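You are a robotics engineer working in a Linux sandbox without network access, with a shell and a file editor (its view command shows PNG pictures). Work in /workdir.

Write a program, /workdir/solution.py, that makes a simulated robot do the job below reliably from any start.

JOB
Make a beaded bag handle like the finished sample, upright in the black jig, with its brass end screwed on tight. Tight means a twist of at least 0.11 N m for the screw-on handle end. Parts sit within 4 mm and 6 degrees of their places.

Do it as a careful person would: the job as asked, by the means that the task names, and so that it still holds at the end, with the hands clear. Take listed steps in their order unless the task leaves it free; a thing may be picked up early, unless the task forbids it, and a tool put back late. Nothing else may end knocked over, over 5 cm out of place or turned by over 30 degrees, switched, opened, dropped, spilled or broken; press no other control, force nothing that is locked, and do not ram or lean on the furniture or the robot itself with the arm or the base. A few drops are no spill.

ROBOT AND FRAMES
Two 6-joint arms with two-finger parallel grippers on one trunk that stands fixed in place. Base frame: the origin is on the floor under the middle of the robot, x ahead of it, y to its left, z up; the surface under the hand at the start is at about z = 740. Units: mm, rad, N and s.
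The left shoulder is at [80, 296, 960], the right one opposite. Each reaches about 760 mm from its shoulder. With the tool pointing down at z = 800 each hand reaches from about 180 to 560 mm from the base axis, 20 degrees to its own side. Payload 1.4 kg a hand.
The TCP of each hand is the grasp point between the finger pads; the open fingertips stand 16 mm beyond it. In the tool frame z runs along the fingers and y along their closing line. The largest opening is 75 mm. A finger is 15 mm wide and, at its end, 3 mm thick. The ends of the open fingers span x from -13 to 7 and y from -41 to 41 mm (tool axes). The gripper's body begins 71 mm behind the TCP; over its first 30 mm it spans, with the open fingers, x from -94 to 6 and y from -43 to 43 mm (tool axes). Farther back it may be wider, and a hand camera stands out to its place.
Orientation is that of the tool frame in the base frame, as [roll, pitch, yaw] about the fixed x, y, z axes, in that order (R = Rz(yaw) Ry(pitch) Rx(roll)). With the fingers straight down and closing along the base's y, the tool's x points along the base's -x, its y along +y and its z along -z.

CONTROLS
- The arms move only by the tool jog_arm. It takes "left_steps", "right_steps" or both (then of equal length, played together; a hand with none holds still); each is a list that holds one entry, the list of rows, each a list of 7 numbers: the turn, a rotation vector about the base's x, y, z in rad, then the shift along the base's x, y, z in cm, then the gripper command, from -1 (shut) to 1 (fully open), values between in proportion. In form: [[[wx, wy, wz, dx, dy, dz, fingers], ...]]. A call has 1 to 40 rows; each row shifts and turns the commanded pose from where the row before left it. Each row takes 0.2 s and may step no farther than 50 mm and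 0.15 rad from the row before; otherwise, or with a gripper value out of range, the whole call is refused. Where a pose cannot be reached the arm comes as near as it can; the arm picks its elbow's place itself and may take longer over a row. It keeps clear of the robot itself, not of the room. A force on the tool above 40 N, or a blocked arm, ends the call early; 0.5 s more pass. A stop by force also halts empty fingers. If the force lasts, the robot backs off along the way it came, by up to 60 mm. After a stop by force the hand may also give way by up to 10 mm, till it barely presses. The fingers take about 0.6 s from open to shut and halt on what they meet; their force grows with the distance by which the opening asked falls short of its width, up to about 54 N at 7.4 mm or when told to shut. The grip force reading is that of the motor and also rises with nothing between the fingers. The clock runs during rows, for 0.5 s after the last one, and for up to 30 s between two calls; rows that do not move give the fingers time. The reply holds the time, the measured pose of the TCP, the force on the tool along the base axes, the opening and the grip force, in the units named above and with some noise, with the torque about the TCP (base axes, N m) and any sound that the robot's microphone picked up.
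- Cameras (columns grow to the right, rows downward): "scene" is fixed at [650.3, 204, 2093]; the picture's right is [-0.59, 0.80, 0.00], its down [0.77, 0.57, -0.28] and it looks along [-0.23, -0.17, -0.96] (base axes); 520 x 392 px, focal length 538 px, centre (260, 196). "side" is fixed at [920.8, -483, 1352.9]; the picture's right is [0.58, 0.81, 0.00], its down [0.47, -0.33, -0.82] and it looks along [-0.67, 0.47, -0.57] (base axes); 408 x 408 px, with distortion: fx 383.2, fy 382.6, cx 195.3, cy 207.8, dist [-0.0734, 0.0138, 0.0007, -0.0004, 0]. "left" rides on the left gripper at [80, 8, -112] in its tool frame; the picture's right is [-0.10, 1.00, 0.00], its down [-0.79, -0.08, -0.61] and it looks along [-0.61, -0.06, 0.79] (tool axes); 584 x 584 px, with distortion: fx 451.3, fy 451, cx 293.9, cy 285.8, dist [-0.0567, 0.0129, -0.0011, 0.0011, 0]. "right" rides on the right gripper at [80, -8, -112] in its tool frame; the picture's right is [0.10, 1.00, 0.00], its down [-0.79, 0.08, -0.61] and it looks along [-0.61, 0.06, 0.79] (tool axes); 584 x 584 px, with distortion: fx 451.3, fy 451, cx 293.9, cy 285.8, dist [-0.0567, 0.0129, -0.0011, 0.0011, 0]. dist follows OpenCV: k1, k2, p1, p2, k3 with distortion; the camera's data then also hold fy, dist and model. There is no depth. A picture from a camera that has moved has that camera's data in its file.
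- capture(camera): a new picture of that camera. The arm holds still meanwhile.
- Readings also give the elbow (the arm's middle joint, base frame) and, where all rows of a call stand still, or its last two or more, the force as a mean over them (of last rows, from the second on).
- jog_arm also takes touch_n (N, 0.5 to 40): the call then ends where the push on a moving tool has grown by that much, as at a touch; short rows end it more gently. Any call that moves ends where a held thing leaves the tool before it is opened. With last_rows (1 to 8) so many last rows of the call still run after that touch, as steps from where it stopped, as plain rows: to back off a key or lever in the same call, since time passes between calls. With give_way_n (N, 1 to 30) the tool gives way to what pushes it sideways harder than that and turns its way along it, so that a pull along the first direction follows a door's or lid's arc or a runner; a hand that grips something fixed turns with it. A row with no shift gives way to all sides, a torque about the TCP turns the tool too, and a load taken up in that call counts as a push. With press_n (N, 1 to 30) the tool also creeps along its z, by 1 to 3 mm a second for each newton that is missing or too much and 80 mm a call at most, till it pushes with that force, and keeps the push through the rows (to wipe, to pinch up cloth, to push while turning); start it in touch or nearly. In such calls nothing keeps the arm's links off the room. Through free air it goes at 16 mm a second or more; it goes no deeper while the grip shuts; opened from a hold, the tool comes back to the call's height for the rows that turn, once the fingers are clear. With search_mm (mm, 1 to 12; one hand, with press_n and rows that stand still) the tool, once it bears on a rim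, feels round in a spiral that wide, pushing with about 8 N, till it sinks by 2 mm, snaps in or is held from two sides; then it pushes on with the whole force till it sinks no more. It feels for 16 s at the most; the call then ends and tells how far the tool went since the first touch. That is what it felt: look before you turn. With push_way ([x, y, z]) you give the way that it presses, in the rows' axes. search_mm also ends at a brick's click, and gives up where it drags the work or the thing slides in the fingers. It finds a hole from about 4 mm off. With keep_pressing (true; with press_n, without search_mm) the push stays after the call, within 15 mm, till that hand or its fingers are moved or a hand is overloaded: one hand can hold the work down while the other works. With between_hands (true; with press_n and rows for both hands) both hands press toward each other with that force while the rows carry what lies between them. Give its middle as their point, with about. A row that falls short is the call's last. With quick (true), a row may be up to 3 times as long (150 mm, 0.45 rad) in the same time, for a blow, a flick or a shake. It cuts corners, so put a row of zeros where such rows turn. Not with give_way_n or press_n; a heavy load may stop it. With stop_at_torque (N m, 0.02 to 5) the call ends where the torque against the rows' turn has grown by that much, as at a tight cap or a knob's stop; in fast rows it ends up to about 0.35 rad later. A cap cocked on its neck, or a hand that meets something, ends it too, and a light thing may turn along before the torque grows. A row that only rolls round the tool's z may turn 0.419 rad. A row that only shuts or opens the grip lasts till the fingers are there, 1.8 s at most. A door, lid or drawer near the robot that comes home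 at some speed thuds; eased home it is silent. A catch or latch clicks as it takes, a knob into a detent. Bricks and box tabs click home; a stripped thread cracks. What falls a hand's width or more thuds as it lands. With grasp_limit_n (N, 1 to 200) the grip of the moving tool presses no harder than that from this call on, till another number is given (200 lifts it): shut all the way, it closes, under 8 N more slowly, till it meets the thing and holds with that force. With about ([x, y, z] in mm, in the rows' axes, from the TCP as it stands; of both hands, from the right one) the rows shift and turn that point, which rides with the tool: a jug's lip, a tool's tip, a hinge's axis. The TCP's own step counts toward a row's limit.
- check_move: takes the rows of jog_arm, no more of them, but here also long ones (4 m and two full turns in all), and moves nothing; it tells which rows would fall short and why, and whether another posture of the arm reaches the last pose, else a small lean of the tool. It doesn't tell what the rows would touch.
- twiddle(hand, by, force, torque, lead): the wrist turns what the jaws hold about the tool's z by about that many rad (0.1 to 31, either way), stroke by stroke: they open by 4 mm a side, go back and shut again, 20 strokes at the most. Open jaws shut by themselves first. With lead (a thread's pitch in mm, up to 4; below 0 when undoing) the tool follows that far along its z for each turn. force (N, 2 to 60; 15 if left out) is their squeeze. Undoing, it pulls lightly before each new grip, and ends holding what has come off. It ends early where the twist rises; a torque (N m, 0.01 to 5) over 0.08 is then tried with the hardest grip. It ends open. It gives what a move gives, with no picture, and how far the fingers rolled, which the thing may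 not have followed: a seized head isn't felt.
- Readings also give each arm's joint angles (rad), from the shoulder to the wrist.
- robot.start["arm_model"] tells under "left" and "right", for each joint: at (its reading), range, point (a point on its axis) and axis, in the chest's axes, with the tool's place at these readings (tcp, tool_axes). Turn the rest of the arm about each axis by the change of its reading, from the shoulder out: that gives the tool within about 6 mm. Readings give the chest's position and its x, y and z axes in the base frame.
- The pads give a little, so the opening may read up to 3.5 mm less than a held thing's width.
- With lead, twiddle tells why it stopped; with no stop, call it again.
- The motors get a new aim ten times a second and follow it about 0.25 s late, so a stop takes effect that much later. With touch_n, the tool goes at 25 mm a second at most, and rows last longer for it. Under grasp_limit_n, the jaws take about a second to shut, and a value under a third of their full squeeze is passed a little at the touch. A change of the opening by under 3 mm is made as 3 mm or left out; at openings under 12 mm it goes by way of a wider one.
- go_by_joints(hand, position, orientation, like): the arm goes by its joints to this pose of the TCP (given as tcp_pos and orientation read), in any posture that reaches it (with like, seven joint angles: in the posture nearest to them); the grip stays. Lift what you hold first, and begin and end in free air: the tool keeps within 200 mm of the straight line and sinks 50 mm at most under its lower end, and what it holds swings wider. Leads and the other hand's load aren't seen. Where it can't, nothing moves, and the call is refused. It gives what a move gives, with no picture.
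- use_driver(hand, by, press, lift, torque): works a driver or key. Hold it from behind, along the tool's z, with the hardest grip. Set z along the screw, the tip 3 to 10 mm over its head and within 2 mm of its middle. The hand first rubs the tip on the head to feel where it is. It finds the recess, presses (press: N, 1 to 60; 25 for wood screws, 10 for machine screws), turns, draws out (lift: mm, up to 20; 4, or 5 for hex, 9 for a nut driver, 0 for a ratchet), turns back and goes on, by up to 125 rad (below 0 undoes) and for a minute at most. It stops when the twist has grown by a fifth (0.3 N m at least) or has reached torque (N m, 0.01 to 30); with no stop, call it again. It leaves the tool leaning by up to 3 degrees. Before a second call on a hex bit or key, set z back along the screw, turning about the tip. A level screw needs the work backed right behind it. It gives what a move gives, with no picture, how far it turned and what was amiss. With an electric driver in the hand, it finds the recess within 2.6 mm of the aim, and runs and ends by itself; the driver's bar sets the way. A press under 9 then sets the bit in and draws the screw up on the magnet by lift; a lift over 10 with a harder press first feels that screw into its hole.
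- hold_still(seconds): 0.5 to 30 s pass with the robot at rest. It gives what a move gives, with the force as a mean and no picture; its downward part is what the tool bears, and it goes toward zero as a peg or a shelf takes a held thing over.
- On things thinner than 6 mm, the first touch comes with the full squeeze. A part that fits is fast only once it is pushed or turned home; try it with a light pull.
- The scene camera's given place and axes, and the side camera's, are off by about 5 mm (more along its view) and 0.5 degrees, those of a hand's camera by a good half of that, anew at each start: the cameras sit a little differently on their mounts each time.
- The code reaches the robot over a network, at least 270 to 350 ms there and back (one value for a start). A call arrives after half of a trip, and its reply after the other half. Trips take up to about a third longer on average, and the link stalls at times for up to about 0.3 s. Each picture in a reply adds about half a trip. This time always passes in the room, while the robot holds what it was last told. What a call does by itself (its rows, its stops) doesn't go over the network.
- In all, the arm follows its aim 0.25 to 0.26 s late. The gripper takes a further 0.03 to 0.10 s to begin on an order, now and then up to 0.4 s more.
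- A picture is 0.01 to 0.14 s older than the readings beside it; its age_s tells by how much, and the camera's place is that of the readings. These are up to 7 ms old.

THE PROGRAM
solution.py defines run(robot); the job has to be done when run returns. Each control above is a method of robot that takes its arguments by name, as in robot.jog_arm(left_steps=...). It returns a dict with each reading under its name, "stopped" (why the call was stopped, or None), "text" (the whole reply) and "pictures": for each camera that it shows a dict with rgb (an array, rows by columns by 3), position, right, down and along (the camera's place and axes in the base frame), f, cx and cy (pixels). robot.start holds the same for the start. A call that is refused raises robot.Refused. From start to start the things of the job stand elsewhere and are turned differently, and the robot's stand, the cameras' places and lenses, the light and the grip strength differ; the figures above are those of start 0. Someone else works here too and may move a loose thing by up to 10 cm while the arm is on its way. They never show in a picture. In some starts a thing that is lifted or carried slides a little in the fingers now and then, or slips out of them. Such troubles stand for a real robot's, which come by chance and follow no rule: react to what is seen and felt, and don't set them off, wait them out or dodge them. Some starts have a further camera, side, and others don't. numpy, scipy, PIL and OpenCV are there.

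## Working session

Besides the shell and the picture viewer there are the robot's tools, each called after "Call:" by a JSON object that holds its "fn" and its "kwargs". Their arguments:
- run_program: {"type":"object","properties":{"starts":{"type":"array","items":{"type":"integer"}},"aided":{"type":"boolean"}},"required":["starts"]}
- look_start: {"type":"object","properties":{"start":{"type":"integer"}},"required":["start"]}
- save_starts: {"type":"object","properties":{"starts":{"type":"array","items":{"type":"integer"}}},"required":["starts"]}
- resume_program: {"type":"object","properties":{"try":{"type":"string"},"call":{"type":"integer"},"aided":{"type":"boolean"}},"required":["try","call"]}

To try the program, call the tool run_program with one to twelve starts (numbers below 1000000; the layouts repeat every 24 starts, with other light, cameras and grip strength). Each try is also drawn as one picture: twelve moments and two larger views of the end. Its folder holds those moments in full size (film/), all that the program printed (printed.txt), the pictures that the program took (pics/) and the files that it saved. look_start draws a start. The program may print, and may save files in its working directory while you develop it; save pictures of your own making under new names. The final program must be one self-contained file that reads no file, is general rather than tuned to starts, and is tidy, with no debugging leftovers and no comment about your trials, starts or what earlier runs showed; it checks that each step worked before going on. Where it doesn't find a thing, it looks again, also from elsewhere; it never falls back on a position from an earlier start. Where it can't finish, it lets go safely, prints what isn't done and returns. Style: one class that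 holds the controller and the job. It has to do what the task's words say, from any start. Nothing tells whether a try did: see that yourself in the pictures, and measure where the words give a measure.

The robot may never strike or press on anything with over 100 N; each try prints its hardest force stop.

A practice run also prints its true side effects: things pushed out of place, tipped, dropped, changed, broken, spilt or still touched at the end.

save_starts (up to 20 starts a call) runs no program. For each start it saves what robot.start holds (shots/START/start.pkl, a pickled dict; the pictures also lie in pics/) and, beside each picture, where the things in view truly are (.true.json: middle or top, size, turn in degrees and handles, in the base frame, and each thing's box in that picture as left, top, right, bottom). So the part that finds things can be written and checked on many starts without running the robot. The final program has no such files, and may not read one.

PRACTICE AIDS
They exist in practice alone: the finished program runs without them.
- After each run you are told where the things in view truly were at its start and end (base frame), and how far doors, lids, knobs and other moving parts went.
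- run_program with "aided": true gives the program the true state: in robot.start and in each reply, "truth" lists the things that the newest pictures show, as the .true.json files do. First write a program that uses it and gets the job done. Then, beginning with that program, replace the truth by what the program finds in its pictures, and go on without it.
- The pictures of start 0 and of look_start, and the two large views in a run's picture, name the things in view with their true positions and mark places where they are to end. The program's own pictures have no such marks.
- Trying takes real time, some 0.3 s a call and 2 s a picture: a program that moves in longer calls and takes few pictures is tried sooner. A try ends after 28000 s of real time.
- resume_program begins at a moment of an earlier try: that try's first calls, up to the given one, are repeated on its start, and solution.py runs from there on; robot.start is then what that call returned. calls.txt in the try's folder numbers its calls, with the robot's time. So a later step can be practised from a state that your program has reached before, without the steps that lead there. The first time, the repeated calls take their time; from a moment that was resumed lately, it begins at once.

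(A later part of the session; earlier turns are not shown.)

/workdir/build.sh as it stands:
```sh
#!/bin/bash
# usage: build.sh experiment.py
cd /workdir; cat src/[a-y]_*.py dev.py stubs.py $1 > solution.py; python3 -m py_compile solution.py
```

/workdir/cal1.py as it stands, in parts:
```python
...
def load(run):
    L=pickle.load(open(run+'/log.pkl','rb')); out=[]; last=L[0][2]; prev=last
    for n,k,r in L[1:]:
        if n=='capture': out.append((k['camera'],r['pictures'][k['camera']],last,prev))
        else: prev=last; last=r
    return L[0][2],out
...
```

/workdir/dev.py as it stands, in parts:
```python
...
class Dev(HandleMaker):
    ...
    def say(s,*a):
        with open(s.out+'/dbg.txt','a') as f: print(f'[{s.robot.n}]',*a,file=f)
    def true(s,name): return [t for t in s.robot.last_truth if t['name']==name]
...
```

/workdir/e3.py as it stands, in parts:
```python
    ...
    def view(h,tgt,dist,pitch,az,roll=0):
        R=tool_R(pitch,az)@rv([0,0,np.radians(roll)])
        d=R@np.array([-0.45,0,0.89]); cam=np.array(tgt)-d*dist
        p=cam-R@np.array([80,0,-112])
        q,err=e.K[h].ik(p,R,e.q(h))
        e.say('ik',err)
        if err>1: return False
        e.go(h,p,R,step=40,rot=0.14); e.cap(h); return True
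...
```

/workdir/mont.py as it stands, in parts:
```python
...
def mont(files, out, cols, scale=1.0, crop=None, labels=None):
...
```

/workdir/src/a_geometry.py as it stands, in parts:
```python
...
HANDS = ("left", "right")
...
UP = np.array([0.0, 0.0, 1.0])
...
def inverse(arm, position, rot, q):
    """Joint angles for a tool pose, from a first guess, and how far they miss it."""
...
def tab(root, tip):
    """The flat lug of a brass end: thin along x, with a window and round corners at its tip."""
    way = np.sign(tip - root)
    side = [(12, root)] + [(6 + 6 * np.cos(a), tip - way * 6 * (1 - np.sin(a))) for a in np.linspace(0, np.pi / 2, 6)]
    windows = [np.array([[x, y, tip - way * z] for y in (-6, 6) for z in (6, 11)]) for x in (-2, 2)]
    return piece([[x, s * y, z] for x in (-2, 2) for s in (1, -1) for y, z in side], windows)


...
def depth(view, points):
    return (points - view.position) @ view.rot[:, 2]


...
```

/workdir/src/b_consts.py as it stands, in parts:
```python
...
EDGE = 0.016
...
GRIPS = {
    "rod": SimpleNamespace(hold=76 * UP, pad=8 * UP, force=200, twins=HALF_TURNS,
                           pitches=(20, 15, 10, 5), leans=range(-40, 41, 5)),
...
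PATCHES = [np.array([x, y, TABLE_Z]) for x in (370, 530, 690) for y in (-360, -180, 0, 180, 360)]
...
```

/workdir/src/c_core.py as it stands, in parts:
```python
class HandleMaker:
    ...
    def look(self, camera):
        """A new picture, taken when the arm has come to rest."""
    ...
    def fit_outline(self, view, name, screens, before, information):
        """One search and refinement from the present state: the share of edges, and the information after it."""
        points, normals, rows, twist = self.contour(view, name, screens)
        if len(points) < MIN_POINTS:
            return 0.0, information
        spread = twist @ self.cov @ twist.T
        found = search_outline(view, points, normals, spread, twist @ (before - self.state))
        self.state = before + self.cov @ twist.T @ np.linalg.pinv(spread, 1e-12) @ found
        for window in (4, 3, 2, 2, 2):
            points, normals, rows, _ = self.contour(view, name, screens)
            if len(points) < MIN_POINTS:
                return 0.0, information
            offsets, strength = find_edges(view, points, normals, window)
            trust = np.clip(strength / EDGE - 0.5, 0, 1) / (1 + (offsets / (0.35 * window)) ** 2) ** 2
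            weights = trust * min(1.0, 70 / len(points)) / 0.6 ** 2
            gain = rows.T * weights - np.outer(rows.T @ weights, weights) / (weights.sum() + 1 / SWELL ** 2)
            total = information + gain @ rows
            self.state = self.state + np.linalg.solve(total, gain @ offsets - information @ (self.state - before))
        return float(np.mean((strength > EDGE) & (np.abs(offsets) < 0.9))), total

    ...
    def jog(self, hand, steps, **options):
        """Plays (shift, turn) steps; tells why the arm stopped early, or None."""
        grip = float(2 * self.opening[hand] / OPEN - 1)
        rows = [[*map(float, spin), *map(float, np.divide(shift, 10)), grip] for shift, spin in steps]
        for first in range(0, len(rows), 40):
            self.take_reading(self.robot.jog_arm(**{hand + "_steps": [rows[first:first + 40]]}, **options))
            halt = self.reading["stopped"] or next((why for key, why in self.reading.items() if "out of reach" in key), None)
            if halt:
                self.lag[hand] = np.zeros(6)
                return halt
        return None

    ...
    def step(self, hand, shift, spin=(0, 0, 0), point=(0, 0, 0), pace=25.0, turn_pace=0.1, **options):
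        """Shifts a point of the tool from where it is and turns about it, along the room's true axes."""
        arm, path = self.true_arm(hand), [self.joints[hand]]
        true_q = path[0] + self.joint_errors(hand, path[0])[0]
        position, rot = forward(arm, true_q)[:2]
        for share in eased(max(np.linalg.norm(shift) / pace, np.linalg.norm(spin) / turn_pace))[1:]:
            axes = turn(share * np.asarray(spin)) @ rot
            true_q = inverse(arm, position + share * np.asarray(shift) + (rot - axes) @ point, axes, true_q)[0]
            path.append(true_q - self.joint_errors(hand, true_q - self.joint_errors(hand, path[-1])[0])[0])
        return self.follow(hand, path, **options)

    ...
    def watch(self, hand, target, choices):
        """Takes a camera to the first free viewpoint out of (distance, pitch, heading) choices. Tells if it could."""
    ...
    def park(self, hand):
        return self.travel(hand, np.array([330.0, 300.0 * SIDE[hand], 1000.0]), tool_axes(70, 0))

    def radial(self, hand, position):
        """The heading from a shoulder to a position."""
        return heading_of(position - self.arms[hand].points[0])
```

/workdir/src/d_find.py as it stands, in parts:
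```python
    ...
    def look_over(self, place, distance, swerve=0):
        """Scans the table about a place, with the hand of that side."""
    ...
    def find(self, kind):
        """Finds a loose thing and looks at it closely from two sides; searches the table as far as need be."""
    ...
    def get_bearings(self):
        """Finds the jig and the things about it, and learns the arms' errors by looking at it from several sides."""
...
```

```bash
cd /workdir && cat src/d_find.py src/e_job.py
```

```text
    # ------------------------------------------------------------ finding things

    def loose(self, kind=None):
        """The names of the things, of one kind or of all, that lie about on the table."""
        return [name for name, thing in self.things.items()
                if not thing.hand and name not in self.fixed and kind in (None, kind_of(name))]

    def forget(self, name):
        self.last_seen[kind_of(name)] = self.pose(name)[0]
        self.fixed.discard(name)
        del self.things[name]

    def in_view(self, view, name):
        """The share of a thing's outline that a view shows."""
        return len(self.contour(view, name, self.screens(view, name))[0]) / self.outline_size(view, name)

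    def outline_size(self, view, name):
        position, rot, _ = self.pose(name)
        return max(1, sum(len(outline(view, position + part.points @ rot.T)[0]) for part in self.things[name].shape))

    def scan(self, hand):
        """Takes a picture, drops the loose things that are no longer in their places and enters new ones."""
        view = self.look(hand)
        for name in self.loose():
            if self.in_view(view, name) > 0.55 and not self.recognise(view, name):
                self.forget(name)
        self.discover(view)

    def look_over(self, place, distance, swerve=0):
        """Scans the table about a place, with the hand of that side."""
        hand = HANDS[int(place[1] < 0)]
        if self.opening[hand] < OPEN:
            self.set_opening(hand, OPEN)
        heading = self.radial(hand, place) + swerve
        choices = [(distance * share, pitch, heading, 32) for share in (1, 0.85) for pitch in range(90, 45, -8)]
        choices.sort(key=lambda choice: -choice[0] * np.sin((choice[1] - 32) * DEG))
        if self.watch(hand, place, choices) or (self.park(other(hand)) and self.watch(hand, place, choices)):
            self.scan(hand)

    def find(self, kind):
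        """Finds a loose thing and looks at it closely from two sides; searches the table as far as need be."""
        for count, patch in enumerate([*PATCHES, *PATCHES, None]):
            for name in self.loose(kind):
                self.loosen(name, [3.0, 3.0, 2.0, 1.0, 1.0, 3.0], pivot=GRIPS[kind].hold)
                for swerve in (25, -25):
                    if name in self.things:
                        position, rot, _ = self.pose(name)
                        self.look_over(position + rot @ GRIPS[kind].hold, 290, swerve)
                if name in self.things:
                    return name
            require(patch is not None, f"found no {kind} part")
            if not self.loose(kind):
                near = self.last_seen.get(kind, WORK_SPOT)
                patches = sorted(PATCHES, key=lambda place: np.linalg.norm(place - near))
                self.look_over(patches[count % len(patches)], 400, 0 if count < len(patches) else 30)

    def get_bearings(self):
        """Finds the jig and the things about it, and learns the arms' errors by looking at it from several sides."""
        for hand in HANDS:
            self.track_fingers(make_view(hand, self.robot.start["pictures"][hand]), hand)
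        for hand in HANDS:
            self.park(hand)
        for patch in sorted(PATCHES, key=lambda place: np.linalg.norm(place - WORK_SPOT)):
            self.look_over(patch, 400)
            if "jig" in self.things:
                break
        require("jig" in self.things, "found no jig")
        self.fixed.add("jig")
        for hand in HANDS:
            self.park(other(hand))
            seen = 0
            for distance, pitch, heading in ((350, 66, 25), (240, 42, -5), (250, 50, 75), (380, 50, 45)):
                if self.watch(hand, self.pose("jig")[0] + 20 * UP, [(distance, pitch, -SIDE[hand] * heading)]):
                    seen += len(self.see(hand, "jig"))
            require(seen >= 2, f"the {hand} camera does not make out the jig")
        self.park("right")
        for side in (1, -1):
            self.look_over(np.array([500, 230 * side, TABLE_Z]), 400)

    # ------------------------------------------------------------ handling parts

    def in_tool(self, name, point):
        """A point of a held thing, in the frame of its hand."""
        position, rot, _ = self.pose(name)
        base, axes, _ = self.hand_pose(self.things[name].hand)
        return (position + rot @ point - base) @ axes

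    def rod_point(self, height):
        position, rot, _ = self.pose("rod")
        return position + height * rot[:, 2]

    def end_heading(self, lean):
        """The heading from which a tool sets the brass end on, so that the two tabs are parallel when it is tight."""
        return wrap(heading_of(self.pose("jig")[1][:, 0]) + SCREW_TURN + lean, 180)

    def hover_pose(self, kind, hand, pitch, lean, height):
        """The tool's pose when it holds a part upright, at a height over where it is to go in."""
        if kind == "rod":
            jig, upright, _ = self.pose("jig")
            foot, rot = jig + JIG_HEIGHT * UP, upright @ tool_axes(pitch, lean)
        else:
            foot = self.rod_point(ROD_LENGTH + (BEADS[kind].height / 2 if kind in BEADS else 0))
            heading = self.radial(hand, foot)
            if kind == "end":
                heading += np.clip(self.end_heading(lean) - heading, -LEEWAY, LEEWAY)
            rot = tool_axes(pitch, heading)
        return foot + height * UP + GRIPS[kind].hold - rot @ GRIPS[kind].pad, rot

    def grip_pose(self, name, grip):
        """The tool's pose for a grip on a thing, with the fingertips just over what it lies on."""
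        position, rot, _ = self.pose(name)
        way = GRIPS[kind_of(name)]
        axes = rot @ grip.twin @ tool_axes(grip.pitch, grip.lean)
        tcp = position + rot @ way.hold - axes @ way.pad
        ground = TABLE_Z
        if kind_of(name) in BEADS:
            ground = max(ground, position[2] + (self.things[name].shape[0].points @ rot[2]).min())
        tips = min((part.points @ axes[2]).min() for part in fingers(grip.width + 18)) + tcp[2]
        return tcp + max(0.0, ground + 1.5 - tips) * UP, axes, ground

    def choose_grip(self, name):
        """The easiest grip that is free, and in reach both where the thing lies and where it is to go."""
        kind, (position, rot, _) = kind_of(name), self.pose(name)
        way, grips = GRIPS[kind], []
        for hand, twin, pitch, lean in product(HANDS, way.twins, way.pitches, way.leans):
            axes = rot @ twin @ tool_axes(pitch, lean)
            if axes[2, 2] < -0.5 and abs(axes[2, 1]) < (0.65 if kind == "rod" else 0.2):
                swerve = np.arccos(np.clip(axes[:, 1] @ level(self.radial(hand, position) + 90), -1, 1)) / DEG
                cost = 0.25 * swerve + 100 * abs(axes[2, 1]) - pitch - 0.1 * SIDE[hand] * position[1]
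                if kind == "end":
                    cost += 100 * (abs(self.end_heading(lean) - self.radial(hand, self.pose("jig")[0])) > LEEWAY)
                width = np.ptp(SHAPES[kind][-1].points @ tool_axes(pitch, lean)[:, 1])
                grips.append(SimpleNamespace(hand=hand, twin=twin, pitch=pitch, lean=lean, width=width, cost=cost))
        for slack, margin in ((0.1, 5.0), (0.06, 2.5), (0.02, 0.5)):
            for grip in sorted(grips, key=lambda grip: grip.cost):
                tcp, axes, ground = self.grip_pose(name, grip)
                poses = [(tcp + rise * UP, axes) for rise in (0, 30, 65)]
                goals = [self.hover_pose(kind, grip.hand, grip.pitch, grip.lean, height) for height in (-20, 45)]
                if (all(self.joints_for(grip.hand, *pose, slack) is not None for pose in poses + goals)
                        and self.clear(grip.hand, poses, margin, ground, name, grip.width + 18)):
                    return grip
        raise Setback(f"found no free grip on the {kind} part")

    def close_in(self, hand, position):
        """Makes up for what the arm has fallen short of a position, by short guarded moves."""
        for _ in range(4):
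            now, axes, _ = self.hand_pose(hand)
            miss = position - now
            if abs(miss @ axes[:, 1]) < 1.2 and np.hypot(*miss[:2]) < 2.0 and -1.5 < miss[2] < 2.0:
                return
            require(np.linalg.norm(self.reading[hand + "_force"]) < 12, f"the {hand} hand met something")
            self.step(hand, 0.9 * miss, touch_n=12)
        require(np.linalg.norm(position - self.hand_pose(hand)[0]) < 4, f"the {hand} hand did not get to its place")

    def shut_on(self, hand, name, width):
        found = self.set_opening(hand, 0.0, grasp_limit_n=GRIPS[kind_of(name)].force)
        require(max(1.5, width - 4.5) < found < width + 2.5, f"the fingers did not get hold of the {name}")
        self.loosen(name, [1.0, 1.0, 1.0, 1.5, 1.5, 1.5], hand, GRIPS[kind_of(name)].hold)

    def fetch(self, kind):
        """Picks up a part, unless a hand still holds it. Returns the hand and the part's name."""
        for hand in HANDS:
            if self.held(hand):
                return hand, self.held(hand)
        name = self.find(kind)
        if kind == "rod" and self.pose(name)[0][2] > ROD_REST_Z - 6:
            self.obstacles["rest"] = placed(REST, *self.pose(name)[:2])
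        grip = self.choose_grip(name)
        hand = grip.hand
        self.things[name].rot, grip.twin = self.things[name].rot @ grip.twin, np.eye(3)
        self.set_opening(hand, grip.width + 18)
        position, rot, _ = self.grip_pose(name, grip)
        require(self.travel(hand, position + 55 * UP, rot), f"found no way to the {name}")
        for height in (25, 11, 0):
            if not self.recognise(self.look(hand), name):
                self.forget(name)
                raise Setback(f"the {name} is not where it was")
            position, rot, _ = self.grip_pose(name, grip)
            self.go(hand, position + height * UP, rot, touch_n=15)
        self.close_in(hand, position)
        self.shut_on(hand, name, grip.width)
        grip.source, self.grips[hand] = self.hand_pose(hand)[:2], grip
        self.step(hand, 14 * UP, pace=5.0)
        self.step(hand, 50 * UP)
        return hand, name

    def still_held(self, hand):
        """Tells whether a hand still has its load, and forgets a load that is gone."""
        name = self.held(hand)
        if name and self.reading[hand + "_width"] < max(1.5, self.grips[hand].width - 8):
            self.forget(name)
        return self.held(hand) is not None

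    def gauge(self, name, target, slide):
        """Looks at a held thing and its target with both cameras, allowing that it has slid in the fingers."""
        hand = self.things[name].hand
        for share in (slide, 2.5):
            require(self.still_held(hand), f"the {name} has slipped out of the fingers")
            turns = [10, 6, 4] if name == "rod" else [2, 4, 2]
            self.loosen(name, share * np.array([3.0, 0.8, 3.0, *turns]), hand, GRIPS[kind_of(name)].hold)
            if name in self.see(hand, name, *[target] * (target == "rod")):
                self.see(other(hand), name, target)
                return
        raise Setback(f"lost sight of the {name}")

    def set_in(self, name, target, mouth, goal, depth):
        """Carries a held thing over its target, lines up its point `mouth` and lowers it by `depth` past the goal.

        `goal` gives the place for that point and the turn that the thing still needs."""
        hand = self.things[name].hand
        grip = self.grips[hand]
        require(self.still_held(hand), f"the {name} has slipped out of the fingers")
        if target == "jig":
            posts = [(distance, 42, 78 * SIDE[hand]) for distance in (250, 290, 330, 370)]
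        else:
            posts = [(distance, pitch, 54 * SIDE[hand], 40) for distance in (350, 390) for pitch in (52, 46)]
        if self.opening[other(hand)] < OPEN:
            self.set_opening(other(hand), OPEN)
        self.watch(other(hand), goal()[0] + 10 * UP, posts)
        hover = self.hover_pose(kind_of(name), hand, grip.pitch, grip.lean, 38)
        require(self.travel(hand, *hover) or (self.park(other(hand)) and self.travel(hand, *hover)),
                f"found no way to carry the {name}")
        require(self.watch(other(hand), goal()[0] + 10 * UP, posts), "found no place to watch from")

        def miss():
            position, rot, _ = self.pose(name)
            return goal()[0] - position - rot @ mouth

        for attempt in range(12):
            self.gauge(name, target, 0.3 if attempt else 1.0)
            height, spin = 7 if attempt else 20, goal()[1]
            shift = miss() + height * UP
            if attempt > 1:
                if np.hypot(*shift[:2]) < 0.4 + 0.1 * attempt and abs(shift[2]) < 4:
                    break
                shift, spin = shift * [0.9, 0.9, abs(shift[2]) > 3], spin * (np.linalg.norm(spin) > 3 * DEG)
            point, axes = self.in_tool(name, mouth), self.hand_pose(hand)[1]
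            for share in (1, 0.7, 0.4, 0):
                turned = turn(share * spin) @ axes
                if self.joints_for(hand, goal()[0] + height * UP - turned @ point, turned) is not None:
                    break
            self.step(hand, shift, share * spin * (np.linalg.norm(spin) > 1.2 * DEG), point)
        else:
            raise Setback(f"could not line up the {name}")
        for _ in range(3):
            self.step(hand, (miss()[2] - depth - 1.5) * UP, pace=4.0, touch_n=14)
            self.gauge(name, target, 0.3)
            require(np.hypot(*miss()[:2]) < 3.0, f"the {name} went past its place")
            if miss()[2] > 0.7 * depth:
                return
            require(np.linalg.norm(self.reading[hand + "_force"]) < 10, f"the {name} does not go in")
        raise Setback(f"the {name} does not go in")

    def let_go(self, hand, opening):
        """Opens the fingers; what they held stays in the room."""
        if self.held(hand):
            self.loosen(self.held(hand), [1.5, 1.5, 1.0, 1.0, 1.0, 3.0])
        self.set_opening(hand, opening)

    def back_off(self, hand):
        """Takes an empty hand level away from the rod, or any hand up from where it is low."""
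        position, axes, _ = self.hand_pose(hand)
        by_rod = "jig" in self.things and np.hypot(*(position - self.pose("jig")[0])[:2]) < 45
        if by_rod and not self.held(hand):
            self.step(hand, 15 * UP - 60 * level(heading_of(axes[:, 1]) - 90))
        elif by_rod or position[2] < FREE_Z + 40:
            self.step(hand, max(30, FREE_Z + 50 - position[2]) * UP)

    # ------------------------------------------------------------ the steps of the job

    def stand_rod(self):
        hand, _ = self.fetch("rod")

        def goal():
            position, rot, _ = self.pose("jig")
            return position + JIG_HEIGHT * UP, rotvec(rot @ self.pose("rod")[1].T)

        self.set_in("rod", "jig", np.zeros(3), goal, 10)
        for _ in range(4):
            rise = self.pose("rod")[0][2] - goal()[0][2] + SLOT_DEPTH
            if rise < 2.0:
                break
            self.step(hand, -(rise + 3) * UP, pace=4.0, touch_n=12)
            self.gauge("rod", "jig", 0.3)
        else:
            raise Setback("the rod does not go down into the jig")
        self.let_go(hand, 30.0)
        self.back_off(hand)
        self.put("rod", ROD, goal()[0] - SLOT_DEPTH * UP, self.pose("jig")[1], [0.6, 0.6, 0.8, 1.2, 1.2, 2.0], pivot=20 * UP)
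        if not (self.see(hand, "rod") | self.see(other(hand), "jig", "rod")) - {"jig"}:
            self.forget("rod")
            raise Setback("the rod does not stand in the jig")
        self.fixed.add("rod")

    def stack_top(self):
        return ROD_SHOULDER + sum(BEADS[kind].height for kind in self.stack)

    def onto_rod(self, name, mouth, depth):
        self.loosen("rod", [0.3, 0.3, 0.3, 0.7, 0.7, 0.5], pivot=20 * UP)

        def goal():
            return self.rod_point(ROD_LENGTH), np.cross(self.pose(name)[1][:, 2], self.pose("rod")[1][:, 2])

        self.set_in(name, "rod", mouth, goal, depth)

    def thread_bead(self, kind):
        bead = BEADS[kind]
        hand, name = self.fetch(kind)
        self.onto_rod(name, -bead.height / 2 * UP, 10)
        seat = self.stack_top() + bead.height / 2
        lowest = max(seat + 2, ROD_LENGTH - 82)
        self.step(hand, self.rod_point(lowest) - self.pose(name)[0], pace=12.0)
        self.let_go(hand, 2 * bead.radius + 16)
        self.back_off(hand)
        self.put(name, bead.shape, self.rod_point(seat), self.pose("rod")[1], [1.2, 1.2, 1.5, 1.5, 1.5, 1.0])
        seated = self.recognise(self.look(other(hand)), name)
        for swerve in (0, 35, -35):
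            heading = self.radial(hand, self.rod_point(seat)) + swerve
            if not seated and self.watch(hand, self.rod_point(seat), [(260, pitch, heading) for pitch in (40, 50)]):
                seated = self.recognise(self.look(hand), name)
        self.forget(name)
        require(seated, f"the {name} is not on the rod")
        self.obstacles.setdefault("stack", []).extend(placed(bead.shape, self.rod_point(seat), self.pose("rod")[1]))
        self.stack.append(kind)

    def tool_heading(self, hand):
        return heading_of(self.hand_pose(hand)[1][:, 1]) - 90

    def take_end_anew(self, hand, highest):
        """Turns the open hand back about the brass end, at most to a heading, and grips its tab, flat or by the edges."""
        way = GRIPS["end"]
        for looked in (False, True):
            position, rot, _ = self.pose("end")
            if not looked:
                heading = highest - (highest - heading_of(rot[:, 0])) % 90
            axes = tool_axes(32, heading + wrap(heading_of(rot[:, 0]) - heading, 90))
            tcp = position + way.hold - axes @ way.pad
            if looked:
                self.close_in(hand, tcp)
            else:
                self.go(hand, position + way.hold, axes, way.pad, turn_pace=0.14)
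                if not self.see(hand, "end") | self.see(other(hand), "end"):
                    self.loosen("end", [4.0, 4.0, 3.0, 3.0, 3.0, 20.0])
                    if not self.see(hand, "end") | self.see(other(hand), "end"):
                        self.forget("end")
                        raise Setback("the brass end is no longer on the rod")
        self.grips[hand].width = np.ptp(END[1].points @ (axes[:, 1] @ rot))
        self.shut_on(hand, "end", self.grips[hand].width)

    def turn_end(self, hand, degrees, **options):
        """Turns the brass end clockwise, pressing lightly. Returns why it stopped early, and the twist after it."""
        halt = self.step(hand, -degrees / 90 * UP, -degrees * DEG * UP, self.in_tool("end", np.zeros(3)), turn_pace=0.1, **options)
        return halt, self.reading[hand + "_torque"][2]

    def screw_on_end(self):
        """Screws the brass end on by quarter turns about the rod, and returns the twist that it took at last."""
        if "end" not in self.fixed:
            self.screwing, _ = self.fetch("end")
            self.onto_rod("end", np.zeros(3), 5.5)
            self.fixed.add("end")
        hand, free = self.screwing, []
        lowest = self.radial(hand, self.rod_point(ROD_LENGTH)) - 44
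        for _ in range(60):
            if not self.held(hand):
                self.take_end_anew(hand, lowest + 96)
            halt, twist = self.turn_end(hand, self.tool_heading(hand) - lowest, stop_at_torque=TIGHT)
            idle = np.median(free) if free else 0.05
            for _ in range(3 if halt else 0):
                twist = self.turn_end(hand, 4)[1]
                if twist - idle > TIGHT:
                    break
            self.let_go(hand, 44.0)
            gap = self.pose("end")[0][2] - self.rod_point(self.stack_top())[2]
            if twist - idle > TIGHT and gap < 3.0:
                self.back_off(hand)
                return twist - idle
            free += [twist] * (not halt)
        raise Setback("the brass end does not get tight")

    # ------------------------------------------------------------ the whole job

    def recover(self):
        """After a setback: empty hands open, and both get into free air."""
        for hand in HANDS:
            if not self.still_held(hand) or self.held(hand) in self.fixed:
                self.let_go(hand, max(self.opening[hand], 44.0))
            self.back_off(hand)

    def persist(self, step, *arguments):
        """Tries a step until it works, a few times at most."""
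        for tries_left in range(5, -1, -1):
            try:
                return step(*arguments)
            except Setback as setback:
                self.note(setback)
                self.recover()
                if not tries_left:
                    raise

    def make(self):
        self.persist(self.get_bearings)
        order = self.persist(self.read_sample)
        self.persist(self.stand_rod)
        self.checkpoint("rod")
        for kind in order:
            self.persist(self.thread_bead, kind)
        self.checkpoint("beads")
        twist = self.persist(self.screw_on_end)
        for hand in HANDS:
            self.park(hand)
        print(f"tight with {twist:.2f} N m")
```

```bash
cd /workdir && for f in dev.py stubs.py x13.py x14.py off.py tr.py c3.py dg.sh sh2.py show.py t5.py t6.py t3.py mont.py; do echo "#### $f"; cat $f; done; ls runs; df -h . | tail -1
```

```text
#### dev.py

# ======================================================= dev wrapper
import pickle, os, traceback, time
np.set_printoptions(precision=2,suppress=True,linewidth=170)
class Rec:
    def __init__(s,robot): s._r=robot; s.start=robot.start; s.Refused=robot.Refused; s.log=[('start',{},robot.start)]; s.truth={}; s.n=0; s.last_truth=robot.start.get('truth')
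    def __getattr__(s,name):
        def f(**k):
            r=getattr(s._r,name)(**k); s.log.append((name,k,r)); s.n+=1
            if 'truth' in r: s.last_truth=r['truth']
            return r
        return f
class Dev(HandleMaker):
    out='.'; draw=True
    def say(s,*a):
        with open(s.out+'/dbg.txt','a') as f: print(f'[{s.robot.n}]',*a,file=f)
    def true(s,name): return [t for t in s.robot.last_truth if t['name']==name]
    def note(s,e):
        s.say('SETBACK',e); s.snap('setback')
    def snap(s,tag):
        r=s.robot._r.capture(camera='scene'); s.robot.log.append(('capture',{'camera':'scene'},r)); s.robot.n+=1
        if 'truth' in r: s.say('TRUTH',tag,'; '.join('%s %s t%s y%s'%(t['name'][:12],[int(v) for v in t['centre']],t.get('tilt'),int(t['yaw'])) for t in r['truth'] if 'sample' not in t['name']))
    def fetch(s,kind):
        s.say('FETCH',kind); return super().fetch(kind)
    def choose_grip(s,name):
        t0=time.time(); g=super().choose_grip(name); s.say('GRIP',name,g.hand,'pitch',g.pitch,'lean',g.lean,'cost %.0f'%g.cost,'t %.1f'%(time.time()-t0)); return g
    def gauge(s,name,target,slide):
        super().gauge(name,target,slide)
        p,R,_=s.pose(name); k=kind_of(name); T=s.true(TN[k]) if s.robot.last_truth else []; g=GRIPS[k]
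        mid={'rod':107,'end':19.5}.get(k,0); c=p+mid*R[:,2]; ref=np.r_[s.pose('jig')[0][:2],0] if k=='rod' else s.rod_point(ROD_LENGTH)
        o=''
        if T:
            t=min(T,key=lambda t:np.linalg.norm(c-t['centre'])); r=s.true('handle rod'); tr=np.array([550,0,0.]) if k=='rod' or not r else np.array([2*r[0]['centre'][0]-550,2*r[0]['centre'][1],966])
            o='true %s tilt %s'%(t['centre']-tr,t['tilt'])
        s.say('GAUGE',name,'est',c-ref,'tilt %.0f'%(np.arccos(min(1,abs(R[2,2])))/DEG),o,'in tool',s.in_tool(name,g.hold)-g.pad)
    def track(s,view,name,need=0.5):
        p0=s.pose(name)[0]; c0=view.position.copy(); s.aim(view); u0=project(view,p0)
        r=super().track(view,name,need)
        p,R,_=s.pose(name)
        if s.draw:
            P,N,_,_=s.contour(view,name,s.screens(view,name)); sh=-1
            if len(P) and not name.endswith('fingers'):
                o,q=find_edges(view,P,N,2); ok=(q>EDGE)&(np.abs(o)<0.9); sh=ok.mean()
                uv=project(view,P); lo=np.maximum(uv.min(0)-25,0).astype(int); hi=np.minimum(uv.max(0)+25,view.size).astype(int); S=float(np.clip(480/(hi-lo).max(),0.8,5))
                im=cv2.resize(view.rgb[lo[1]:hi[1],lo[0]:hi[0]],None,fx=S,fy=S,interpolation=cv2.INTER_CUBIC)
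                for u,k in zip((uv-lo+0.5)*S-0.5,ok): cv2.circle(im,(int(round(u[0])),int(round(u[1]))),1 if S>2 else 0,(0,255,0) if k else (255,0,0),-1)
                os.makedirs(s.out+'/dbg',exist_ok=True); s.k=getattr(s,'k',0)+1
                cv2.imwrite(f'{s.out}/dbg/{s.robot.n:04d}_{s.k:04d}_{view.name}_{name.replace(" ","")}.jpg',im[::-1,::-1,::-1] if view.name in HANDS else im[...,::-1])
            s.say(f'  track {view.name} {name} {r:.2f} ({sh:.2f} n={len(P)}) px',project(view,p)-u0,'pos',p,'d',p-p0,'z',R[:2,2]/DEG,'yaw %.1f'%heading_of(R[:,0]))
        return r
    def jog(s,hand,steps,**o):
        r=super().jog(hand,steps,**o); p,R,_=s.hand_pose(hand); d=s.reading
        s.say(f'jog {hand} n={len(steps)}',np.sum([a for a,b in steps],0),'->',p,'pitch %.1f head %.1f'%(np.arctan2(-R[2,2],-R[2,0])/DEG,heading_of(R[:,1])-90),'F',d[hand+'_force'],'T',d[hand+'_torque'],'w',d[hand+'_width'],d[hand+'_gripper_force'],o or '',r or '',*[f'{k}={v}' for k,v in d.items() if 'sound' in k or 'heard' in k])
        return r
    def checkpoint(s,name):
        pickle.dump({k:v for k,v in s.__dict__.items() if k!='robot'},open(f'{s.out}/ck_{name}.pkl','wb')); s.say('CHECKPOINT',name,'call',s.robot.n)
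def run(robot):
    rec=Rec(robot)
    if 'RESUME' in globals():
        d=Dev.__new__(Dev); d.__dict__.update(pickle.load(open('/workdir/runs/'+RESUME,'rb'))); d.robot=rec; d.__dict__.setdefault('lag',{h:np.zeros(6) for h in HANDS})
    else: d=Dev(rec)
    try: experiment(d)
    except Exception: d.say(traceback.format_exc()); print(traceback.format_exc().splitlines()[-1])
    finally: pickle.dump(rec.log,open('log.pkl','wb'))
#### stubs.py

TN={'brown':'small round bead','teal':'drum bead','white':'round bead','pink':'barrel bead','orange':'large round bead','yellow':'disc bead','blue':'bicone bead','rod':'handle rod','end':'screw-on handle end'}
def discover(s,view):
    s.say('SCAN',view.name)
    new=[]
    if 'jig' not in s.things: new.append(('jig',np.array([550,0,TABLE_Z]),np.eye(3),[10,10,0.1,0.05,0.05,1.5],(0,0,0)))
    for k,n in TN.items():
        for t in s.true(n):
            c=np.array(t['centre'])
            if c[2]>790 or k in s.fixed: continue
            if k=='rod':
                R=tool_axes(0,t['yaw']-90); new.append((k,c-107*R[:,2],R,[6,6,0.7,0.7,0.7,2],(0,0,107)))
            elif k=='end': new.append((k,c-19.5*UP,yawed(t['yaw']+90),[5,5,0.3,0.3,0.3,10],(0,0,0)))
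            else: new.append((k,c,np.eye(3),[5,5,4,0.5,0.5,1],(0,0,0)))
    for k,p,R,sp,pv in new:
        if any(np.linalg.norm(s.pose(n)[0]-p)<25 for n in s.things if kind_of(n)==k) or k in s.things: continue
        name=k if k not in BEADS else next(n for n in (f'{k} bead {i}' for i in range(1,20)) if n not in s.things)
        s.put(name,SHAPES[k],p,R,sp,pivot=pv)
        if s.in_view(view,name)<0.5 or not s.recognise(view,name): del s.things[name]
Dev.discover=discover
Dev.recognise=lambda s,view,name: s.track(view,name)>0
def read_sample(s):
    for hand,ch in (('right',(420,55,12)),('right',(330,35,20))):
        s.watch(hand,np.array([810,-130,870.]),[(*ch,30)]); s.look(hand); s.say('SAMPLE')
    return ['brown','teal','white','pink','orange','pink','white','teal','brown']
Dev.read_sample=read_sample
#### x13.py
def experiment(s):
    s.make()
#### x14.py
class Enough(Exception): pass
def experiment(s):
    old=s.turn_end; n=[0]
    def te(*a,**k):
        n[0]+=1
        if n[0]>2: raise Enough()
        return old(*a,**k)
    s.turn_end=te; s.checkpoint=lambda name: None
    try: s.make()
    except Enough: print('ok')
#### off.py
import pickle,types,time,glob
src=''.join(open(f).read() for f in sorted(glob.glob('/workdir/src/[a-y]_*.py')))
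exec(src)
np.set_printoptions(precision=2,suppress=True,linewidth=170)
def fresh(i=0):
    st=pickle.load(open(f'/workdir/shots/{i}/start.pkl','rb'))
    return HandleMaker(types.SimpleNamespace(start=st))
exec(open('/workdir/dev.py').read())
import shutil
def replay(run):
    L=pickle.load(open(glob.glob(f'/workdir/runs/{run}*/log.pkl')[0],'rb'))
    shutil.rmtree('/workdir/runs/off',ignore_errors=True); os.makedirs('/workdir/runs/off')
    s=Dev(types.SimpleNamespace(start=L[0][2],n=0,last_truth=None)); s.out='/workdir/runs/off'
    for h in HANDS: s.track_fingers(make_view(h,L[0][2]['pictures'][h]),h)
    def gen():
        for i,(n,k,r) in enumerate(L):
            s.robot.n=i
            if 'truth' in r: s.robot.last_truth=r['truth']
            if n=='capture':
                v=make_view(k['camera'],r['pictures'][k['camera']]); s.aim(v); yield i,v
            elif i: s.take_reading(r); yield i,None
    return s,gen()
#### tr.py
import json,glob,pickle,numpy as np
def truth(i):
    T={}
    for f in glob.glob(f'shots/{i}/pics/*.true.json'):
        for t in json.load(open(f))['things']:
            T[(t['name'],tuple(t['centre']))]=t
    return list(T.values())
def start(i): return pickle.load(open(f'shots/{i}/start.pkl','rb'))
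#### c3.py
exec(open('off.py').read())
from mont import *
grid=np.array([[x,y,TABLE_Z] for x in np.arange(300,850,12.) for y in np.arange(-500,500,12.)])
def wood(s,v):
    ok=s.unhidden(v,grid,s.screens(v))
    c=sample(v.light,project(v,grid[ok])[None])[0]; warm=c[:,0]/(c[:,2]+1e-3)
    return np.median(c[warm>=np.median(warm)],0)
C=[('wood',.333,.333,1,(200,170,120)),('wood',.345,.333,.65,(120,100,70)),('board',.245,.32,.88,(120,130,140)),('board',.25,.32,.6,(80,90,100)),('jig',.26,.32,.3,(0,0,0)),
('brown',.385,.315,.53,(110,30,0)),('teal',.09,.38,.89,(0,200,170)),('white',.265,.315,1.4,(255,255,255)),('pink',.38,.19,.85,(255,0,160)),('yellow',.41,.43,.95,(255,255,0)),('blue',.12,.26,.78,(0,0,255)),
('orange',.475,.335,.8,(255,110,0)),('brass',.5,.39,.55,(0,255,0)),('brass',.44,.385,.8,(0,160,0))]
def tint(l):
    r=(l+1e-3)**(1/2.2); t=r.sum(-1,keepdims=True); return np.concatenate([r/t,0.1*np.log(t/3)],-1)
P=np.array([[r,g,1-r-g,0.1*np.log(l)] for n,r,g,l,c in C],'f'); col=np.array([c[4] for c in C]+[(60,0,90)],np.uint8)
ims=[]
import sys
for a in sys.argv[1:]:
    run,idx=a.split(':'); idx=[int(x) for x in idx.split(',')]
    s,gen=replay(run)
    for i,v in gen:
        if i in idx and v is not None:
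            T=tint(v.light/wood(s,v)); d=np.linalg.norm(T[:,:,None]-P,axis=3); lab=np.where(d.min(2)<0.1,d.argmin(2),len(C))
            ims+=[v.rgb[::-1,::-1].copy(),col[lab][::-1,::-1].copy()]
        if i>max(idx): break
mont(ims,'v/a.png',4,0.62)
#### dg.sh
#!/bin/bash
# dg.sh RUN [from_call] [to_call] [pattern] : compact log
f=$(ls -d runs/$1*/dbg.txt | head -1)
awk -v a=${2:-0} -v b=${3:-99999} '{n=substr($1,2)+0; if($1 ~ /^\[/ && n>=a && n<=b) print}' $f | grep -E "${4:-.}" | sed -E 's/ +/ /g; s/\[ /[/g; s/([0-9]\.[0-9])[0-9]+/\1/g; s/, /,/g' | cut -c1-${5:-210}
#### sh2.py
import sys,glob
from mont import *
# sh2.py cols  run:call:filter ...
cols=int(sys.argv[1]); fs=[]
for a in sys.argv[2:]:
    run,c,flt=a.split(':'); lo,hi=(c.split('-')*2)[:2] if '-' in c else (c,c)
    fs+=[f for f in sorted(glob.glob(f'/workdir/runs/{run}*/dbg/*{flt}*.jpg')) if int(lo)<=int(f.split('/')[-1][:4])<=int(hi)]
W=min(1400//cols,480); ims=[]
for f in fs:
    im=Image.open(f); k=min(W/im.width,W/im.height); ims.append(np.array(im.resize((int(im.width*k),int(im.height*k)),Image.LANCZOS)))
mont(ims,'/workdir/v/a.png',cols,labels=[f.split('/')[-3][4:]+' '+f.split('/')[-1][:-4] for f in fs]); print(len(fs))
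#### show.py
import sys,glob
from mont import *
# show.py run lo hi [cols] [filter]
run=sys.argv[1]; lo,hi=int(sys.argv[2]),int(sys.argv[3]); cols=int(sys.argv[4]) if len(sys.argv)>4 else 4; flt=sys.argv[5] if len(sys.argv)>5 else ''
fs=[f for f in sorted(glob.glob(f'/workdir/runs/{run}*/dbg/*{flt}*.jpg')) if lo<=int(f.split('/')[-1][:4])<=hi]
ims=[]
W=1400//cols
for f in fs:
    im=Image.open(f); k=min(W/im.width,W/im.height); ims.append(np.array(im.resize((int(im.width*k),int(im.height*k)),Image.LANCZOS)))
mont(ims,'/workdir/v/a.png',cols,labels=[f.split('/')[-1][:-4] for f in fs]); print(len(fs))
#### t5.py
exec(open('off.py').read())
from tr import truth
for i in range(24):
    s=fresh(i); T={t['name']:t for t in truth(i)}
    for h in HANDS:
        s.joints[h]=s.joints_for(h,np.array([330.,300*SIDE[h],1000]),tool_axes(70,0))
    s.put('jig',JIG,[550,0,740.],np.eye(3),[1]*6); s.fixed.add('jig')
    t=T['screw-on handle end']; s.put('end',END,np.array(t['centre'])-19.5*UP,yawed(t['yaw']+90),[1]*6); e=t
    t=T['handle rod']; R=tool_axes(0,t['yaw']-90); s.put('rod',ROD,np.array(t['centre'])-107*R[:,2],R,[1]*6)
    s.obstacles['rest']=placed(REST,*s.pose('rod')[:2])
    o='%d rod %s %d'%(i,t['centre'][:2],t['yaw'])
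    try: g=s.choose_grip('rod'); o+=' %s p%d l%d'%(g.hand,g.pitch,g.lean)
    except Setback as x: o+=' NONE'
    s.put('rod',ROD,[550,0,752.],np.eye(3),[1]*6); s.fixed.add('rod')
    o+=' | end %s %d'%(e['centre'][:2],e['yaw'])
    try: g=s.choose_grip('end'); o+=' %s p%d l%d'%(g.hand,g.pitch,g.lean)
    except Setback as x: o+=' NONE'
    print(o)
#### t6.py
import pickle,sys,glob,re,numpy as np
run=sys.argv[1]; lo,hi=int(sys.argv[2]),int(sys.argv[3])
f=glob.glob(f'runs/{run}*/log.pkl')[0]; L=pickle.load(open(f,'rb'))
D={}
for l in open(f.replace('log.pkl','dbg.txt')):
    m=re.match(r'\[(\d+)\]\s+track left rod (\S+).*pos (\[.*?\]).* z (\[.*?\]) yaw (\S+)',l)
    if m: D[int(m[1])]=m.groups()[1:]
for i in range(lo,min(hi,len(L))):
    if i in D:
        t=[t for t in L[i][2]['truth'] if t['name']=='handle rod'][0]
        print(i,t['centre'],t['yaw'],t['tilt'],'| est',re.sub(' +',' ',' '.join(D[i])))
#### t3.py
import pickle,sys,glob,numpy as np
for run in sys.argv[1:]:
  for f in sorted(glob.glob(f'runs/{run}*/log.pkl')):
    L=pickle.load(open(f,'rb')); out=[]; last=None
    for i,(n,k,r) in enumerate(L):
        for t in r.get('truth',[]) if n=='capture' else []:
            if t['name']=='screw-on handle end' and t['centre'][2]>900:
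                cur=(t['centre'][2],t['yaw'])
                if cur!=last: out.append('%d:%s/%d'%(i,cur[0],cur[1]))
                last=cur
    print(f,' '.join(out))
#### mont.py
import sys, numpy as np
from PIL import Image, ImageDraw
def mont(files, out, cols, scale=1.0, crop=None, labels=None):
    ims=[]
    for f in files:
        im = Image.open(f).convert('RGB') if isinstance(f,str) else Image.fromarray(f)
        if crop: im=im.crop(crop)
        if scale!=1: im=im.resize((int(im.width*scale),int(im.height*scale)),Image.BICUBIC)
        ims.append(im)
    w=max(i.width for i in ims);h=max(i.height for i in ims)
    rows=(len(ims)+cols-1)//cols
    M=Image.new('RGB',(w*cols,h*rows))
    d=ImageDraw.Draw(M)
    for k,i in enumerate(ims):
        M.paste(i,((k%cols)*w,(k//cols)*h))
        t = labels[k] if labels else (files[k][-28:] if isinstance(files[k],str) else str(k))
        d.text(((k%cols)*w+2,(k//cols)*h+2),t,fill=(255,0,0))
    M.save(out)
def crop(f,b,s,rot=False):
    im=Image.open(f).convert('RGB') if isinstance(f,str) else Image.fromarray(f)
    im=im.crop(b).resize((int((b[2]-b[0])*s),int((b[3]-b[1])*s)),Image.BICUBIC)
    return np.array(im.rotate(180) if rot else im)
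003_start8
004_start0
005_start0
005_start4
005_start9
006_start0
007_start0
007_start4
008_start9
009_start9
010_start17
010_start2
010_start9
011_start9
012_start9
013_start9
014_start17
014_start2
014_start9
015_start9
016_start9
017_start9
018_start9
019_start9
020_start9
021_start9
022_start25
022_start26
023_start25
024_start25
024_start26
025_start27
025_start28
025_start29
025_start30
025_start43
025_start47
off
/dev/vda        252G  6.9G   75G   9% /
```

```bash
cd /workdir && ./dg.sh 024_start25 0 75 "SCAN|SAMPLE|FETCH|GRIP" && python3 - <<'E'
import json,glob
for f in sorted(glob.glob('shots/0/pics/*scene*.true.json')):
    d=json.load(open(f))
    for t in d['things']: print(t)
E
```

```text
[4] SCAN left
[25] SCAN left
[27] SCAN right
[29] SAMPLE
[31] SAMPLE
[31] FETCH rod
[33] SCAN right
[35] SCAN right
[35] GRIP rod right pitch 10 lean 0 cost -21 t 0.1
[68] FETCH brown
[70] SCAN left
[72] SCAN left
[72] GRIP brown bead 1 left pitch 49 lean 0 cost -72 t 0.1
{'name': 'handle rod', 'centre': [501.0, -250.0, 766.0], 'size': [24.0, 18.0, 214.0], 'yaw': -158.0, 'tilt': 90, 'foot_top_z': [755.0, 778.0], 'box': [117, 182, 198, 207]}
{'name': 'small round bead', 'centre': [406.0, 242.0, 759.0], 'size': [21.0, 21.0, 18.0], 'yaw': -75.0, 'tilt': 0, 'foot_top_z': [750.0, 768.0], 'box': [333, 277, 342, 286]}
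{'name': 'drum bead', 'centre': [320.0, 334.0, 757.0], 'size': [24.0, 24.0, 15.0], 'yaw': -75.0, 'tilt': 0, 'foot_top_z': [750.0, 765.0], 'box': [383, 271, 393, 281]}
{'name': 'round bead', 'centre': [478.0, 204.0, 760.0], 'size': [24.0, 24.0, 20.0], 'yaw': -75.0, 'tilt': 0, 'foot_top_z': [750.0, 770.0], 'box': [303, 291, 313, 301]}
{'name': 'barrel bead', 'centre': [362.0, 174.0, 760.0], 'size': [22.0, 22.0, 20.0], 'yaw': -75.0, 'tilt': 0, 'foot_top_z': [750.0, 770.0], 'box': [321, 246, 328, 255]}
{'name': 'large round bead', 'centre': [450.0, 311.0, 763.0], 'size': [30.0, 30.0, 25.0], 'yaw': -75.0, 'tilt': 0, 'foot_top_z': [750.0, 775.0], 'box': [345, 307, 357, 320]}
{'name': 'barrel bead', 'centre': [378.0, 349.0, 760.0], 'size': [22.0, 22.0, 20.0], 'yaw': -75.0, 'tilt': 0, 'foot_top_z': [750.0, 770.0], 'box': [376, 294, 385, 303]}
{'name': 'round bead', 'centre': [334.0, 281.0, 760.0], 'size': [24.0, 24.0, 20.0], 'yaw': -75.0, 'tilt': 0, 'foot_top_z': [750.0, 770.0], 'box': [362, 265, 372, 272]}
{'name': 'drum bead', 'centre': [420.0, 189.0, 757.0], 'size': [24.0, 24.0, 15.0], 'yaw': -75.0, 'tilt': 0, 'foot_top_z': [750.0, 765.0], 'box': [311, 268, 322, 279]}
{'name': 'small round bead', 'centre': [436.0, 364.0, 759.0], 'size': [21.0, 21.0, 18.0], 'yaw': -75.0, 'tilt': 0, 'foot_top_z': [750.0, 768.0], 'box': [368, 318, 377, 327]}
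{'name': 'screw-on handle end', 'centre': [587.0, -98.0, 759.0], 'size': [24.0, 18.0, 39.0], 'yaw': -88.0, 'tilt': 0, 'foot_top_z': [740.0, 779.0], 'box': [178, 254, 188, 263]}
{'name': 'disc bead', 'centre': [348.0, 227.0, 755.0], 'size': [28.0, 28.0, 10.0], 'yaw': -75.0, 'tilt': 0, 'foot_top_z': [750.0, 760.0]}
{'name': 'bicone bead', 'centre': [392.0, 296.0, 760.0], 'size': [26.0, 26.0, 20.0], 'yaw': -75.0, 'tilt': 0, 'foot_top_z': [750.0, 770.0], 'box': [354, 285, 364, 295]}
{'name': 'bead board', 'centre': [399.0, 269.0, 748.0], 'size': [230.0, 180.0, 17.0], 'yaw': -75.0, 'tilt': 0, 'foot_top_z': [740.0, 757.0], 'box': [291, 237, 403, 339]}
{'name': 'rod rest', 'centre': [497.0, -243.0, 755.0], 'size': [160.0, 50.0, 30.0], 'yaw': -68.0, 'tilt': 0, 'foot_top_z': [740.0, 770.0], 'box': [130, 183, 194, 216]}
```

View /workdir/start0/pics/000_scene.png

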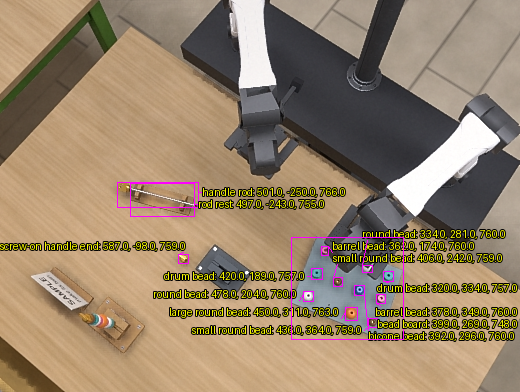

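```bash
cd /workdir && python3 - <<'E'
import pickle,numpy as np
from mont import *
L=pickle.load(open('runs/025_start47/log.pkl','rb'))
import re
idx=[int(re.match(r'\[(\d+)\]',l)[1]) for l in open('runs/025_start47/dbg.txt') if 'SCAN' in l or 'SAMPLE' in l]
print(idx)
ims=[list(L[i][2]['pictures'].values())[0]['rgb'][::-1,::-1].copy() for i in idx[:6]]
mont(ims,'v/a.png',3,0.8,labels=[str(i) for i in idx])
E
```

```text
[4, 25, 27, 29, 31, 33, 35, 44, 46, 48]
```

View /workdir/v/a.png

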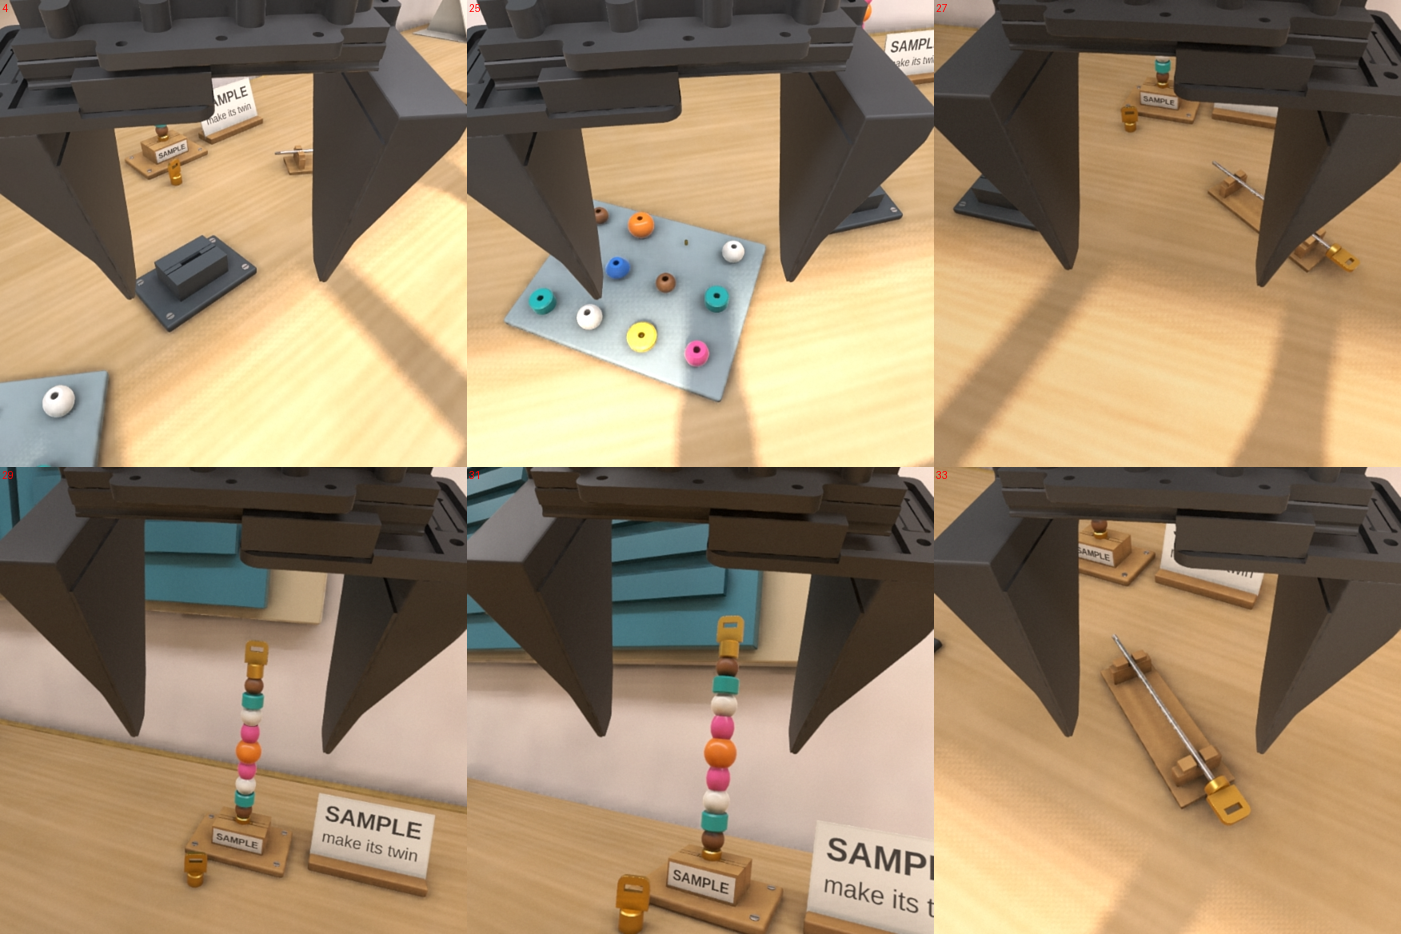

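```bash
cd /workdir && cp -r src src_bak_ctx4 && python3 - <<'E'
import re
def sub(f,a,b,n=1):
    s=open(f).read(); assert s.count(a)>=1,(f,a); s=s.replace(a,b) if n==0 else s.replace(a,b,n); open(f,'w').write(s)
g,c,k,d,e=['src/'+x for x in ('a_geometry.py','b_consts.py','c_core.py','d_find.py','e_job.py')]
sub(g,"for y in (-6, 6) for z in (6, 11)","for y in (-7, 7) for z in (6, 11)")
sub(k,'''        rows = [[*map(float, spin), *map(float, np.divide(shift, 10)), grip] for shift, spin in steps]
''','''        rows = []
        for shift, spin in steps:
            count = 1 + int(max(np.linalg.norm(shift) / 49, np.linalg.norm(spin) / 0.149))
            rows += [[*map(float, spin / count), *map(float, shift / count / 10), grip]] * count
''')
sub(k,'''        """Shifts a point of the tool from where it is and turns about it, along the room's true axes."""''',
'''        """Shifts a point of the tool and turns about it, along the room's true axes, as far as the arm reaches."""''')
sub(k,'''            true_q = inverse(arm, position + share * np.asarray(shift) + (rot - axes) @ point, axes, true_q)[0]
''','''            true_q, miss = inverse(arm, position + share * np.asarray(shift) + (rot - axes) @ point, axes, true_q)
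            if miss > 1.0:
                break
''')
sub(k,'''        return float(np.mean((strength > EDGE) & (np.abs(offsets) < 0.9))), total''',
'''        near = np.abs(offsets) < np.maximum(0.9, 0.35 * view.f / depth(view, points))
        return float(np.mean(near & (strength > EDGE))), total''')
sub(c,"hold=76 * UP","hold=86 * UP")
E
sed -n 1,5p src/d_find.py; grep -n "low\[2\]" src/a_geometry.py
```

```text
    # ------------------------------------------------------------ finding things

    def loose(self, kind=None):
        """The names of the things, of one kind or of all, that lie about on the table."""
103:    low[2] = 0.3
```

```bash
cd /workdir && cat > x15.py <<'E'
def experiment(s):
    s.draw=False
    s.get_bearings()
    for hand,tg in (('right',[780,-150,860.]),('left',[780,150,860.])):
        tg=np.array(tg)
        if s.watch(hand,tg,[(450,55,s.radial(hand,tg),30)]): s.look(hand); s.say('SAMPLE out',hand)
    s.park('left')
    tg=np.array([810,-130,880.])
    for sw in (0,25,-25):
        if s.watch('right',tg,[(d,40,s.radial('right',tg)+sw,30) for d in (340,380,420)]): s.look('right'); s.say('SAMPLE near',sw)
    for p in PATCHES: s.look_over(p,400)
    for k in ('rod','end','brown','white','orange','pink'):
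        try: s.find(k)
        except Setback as e: s.say(e)
    for h in HANDS: s.park(h)
E
./build.sh x15.py
```

```text
(no output)
```

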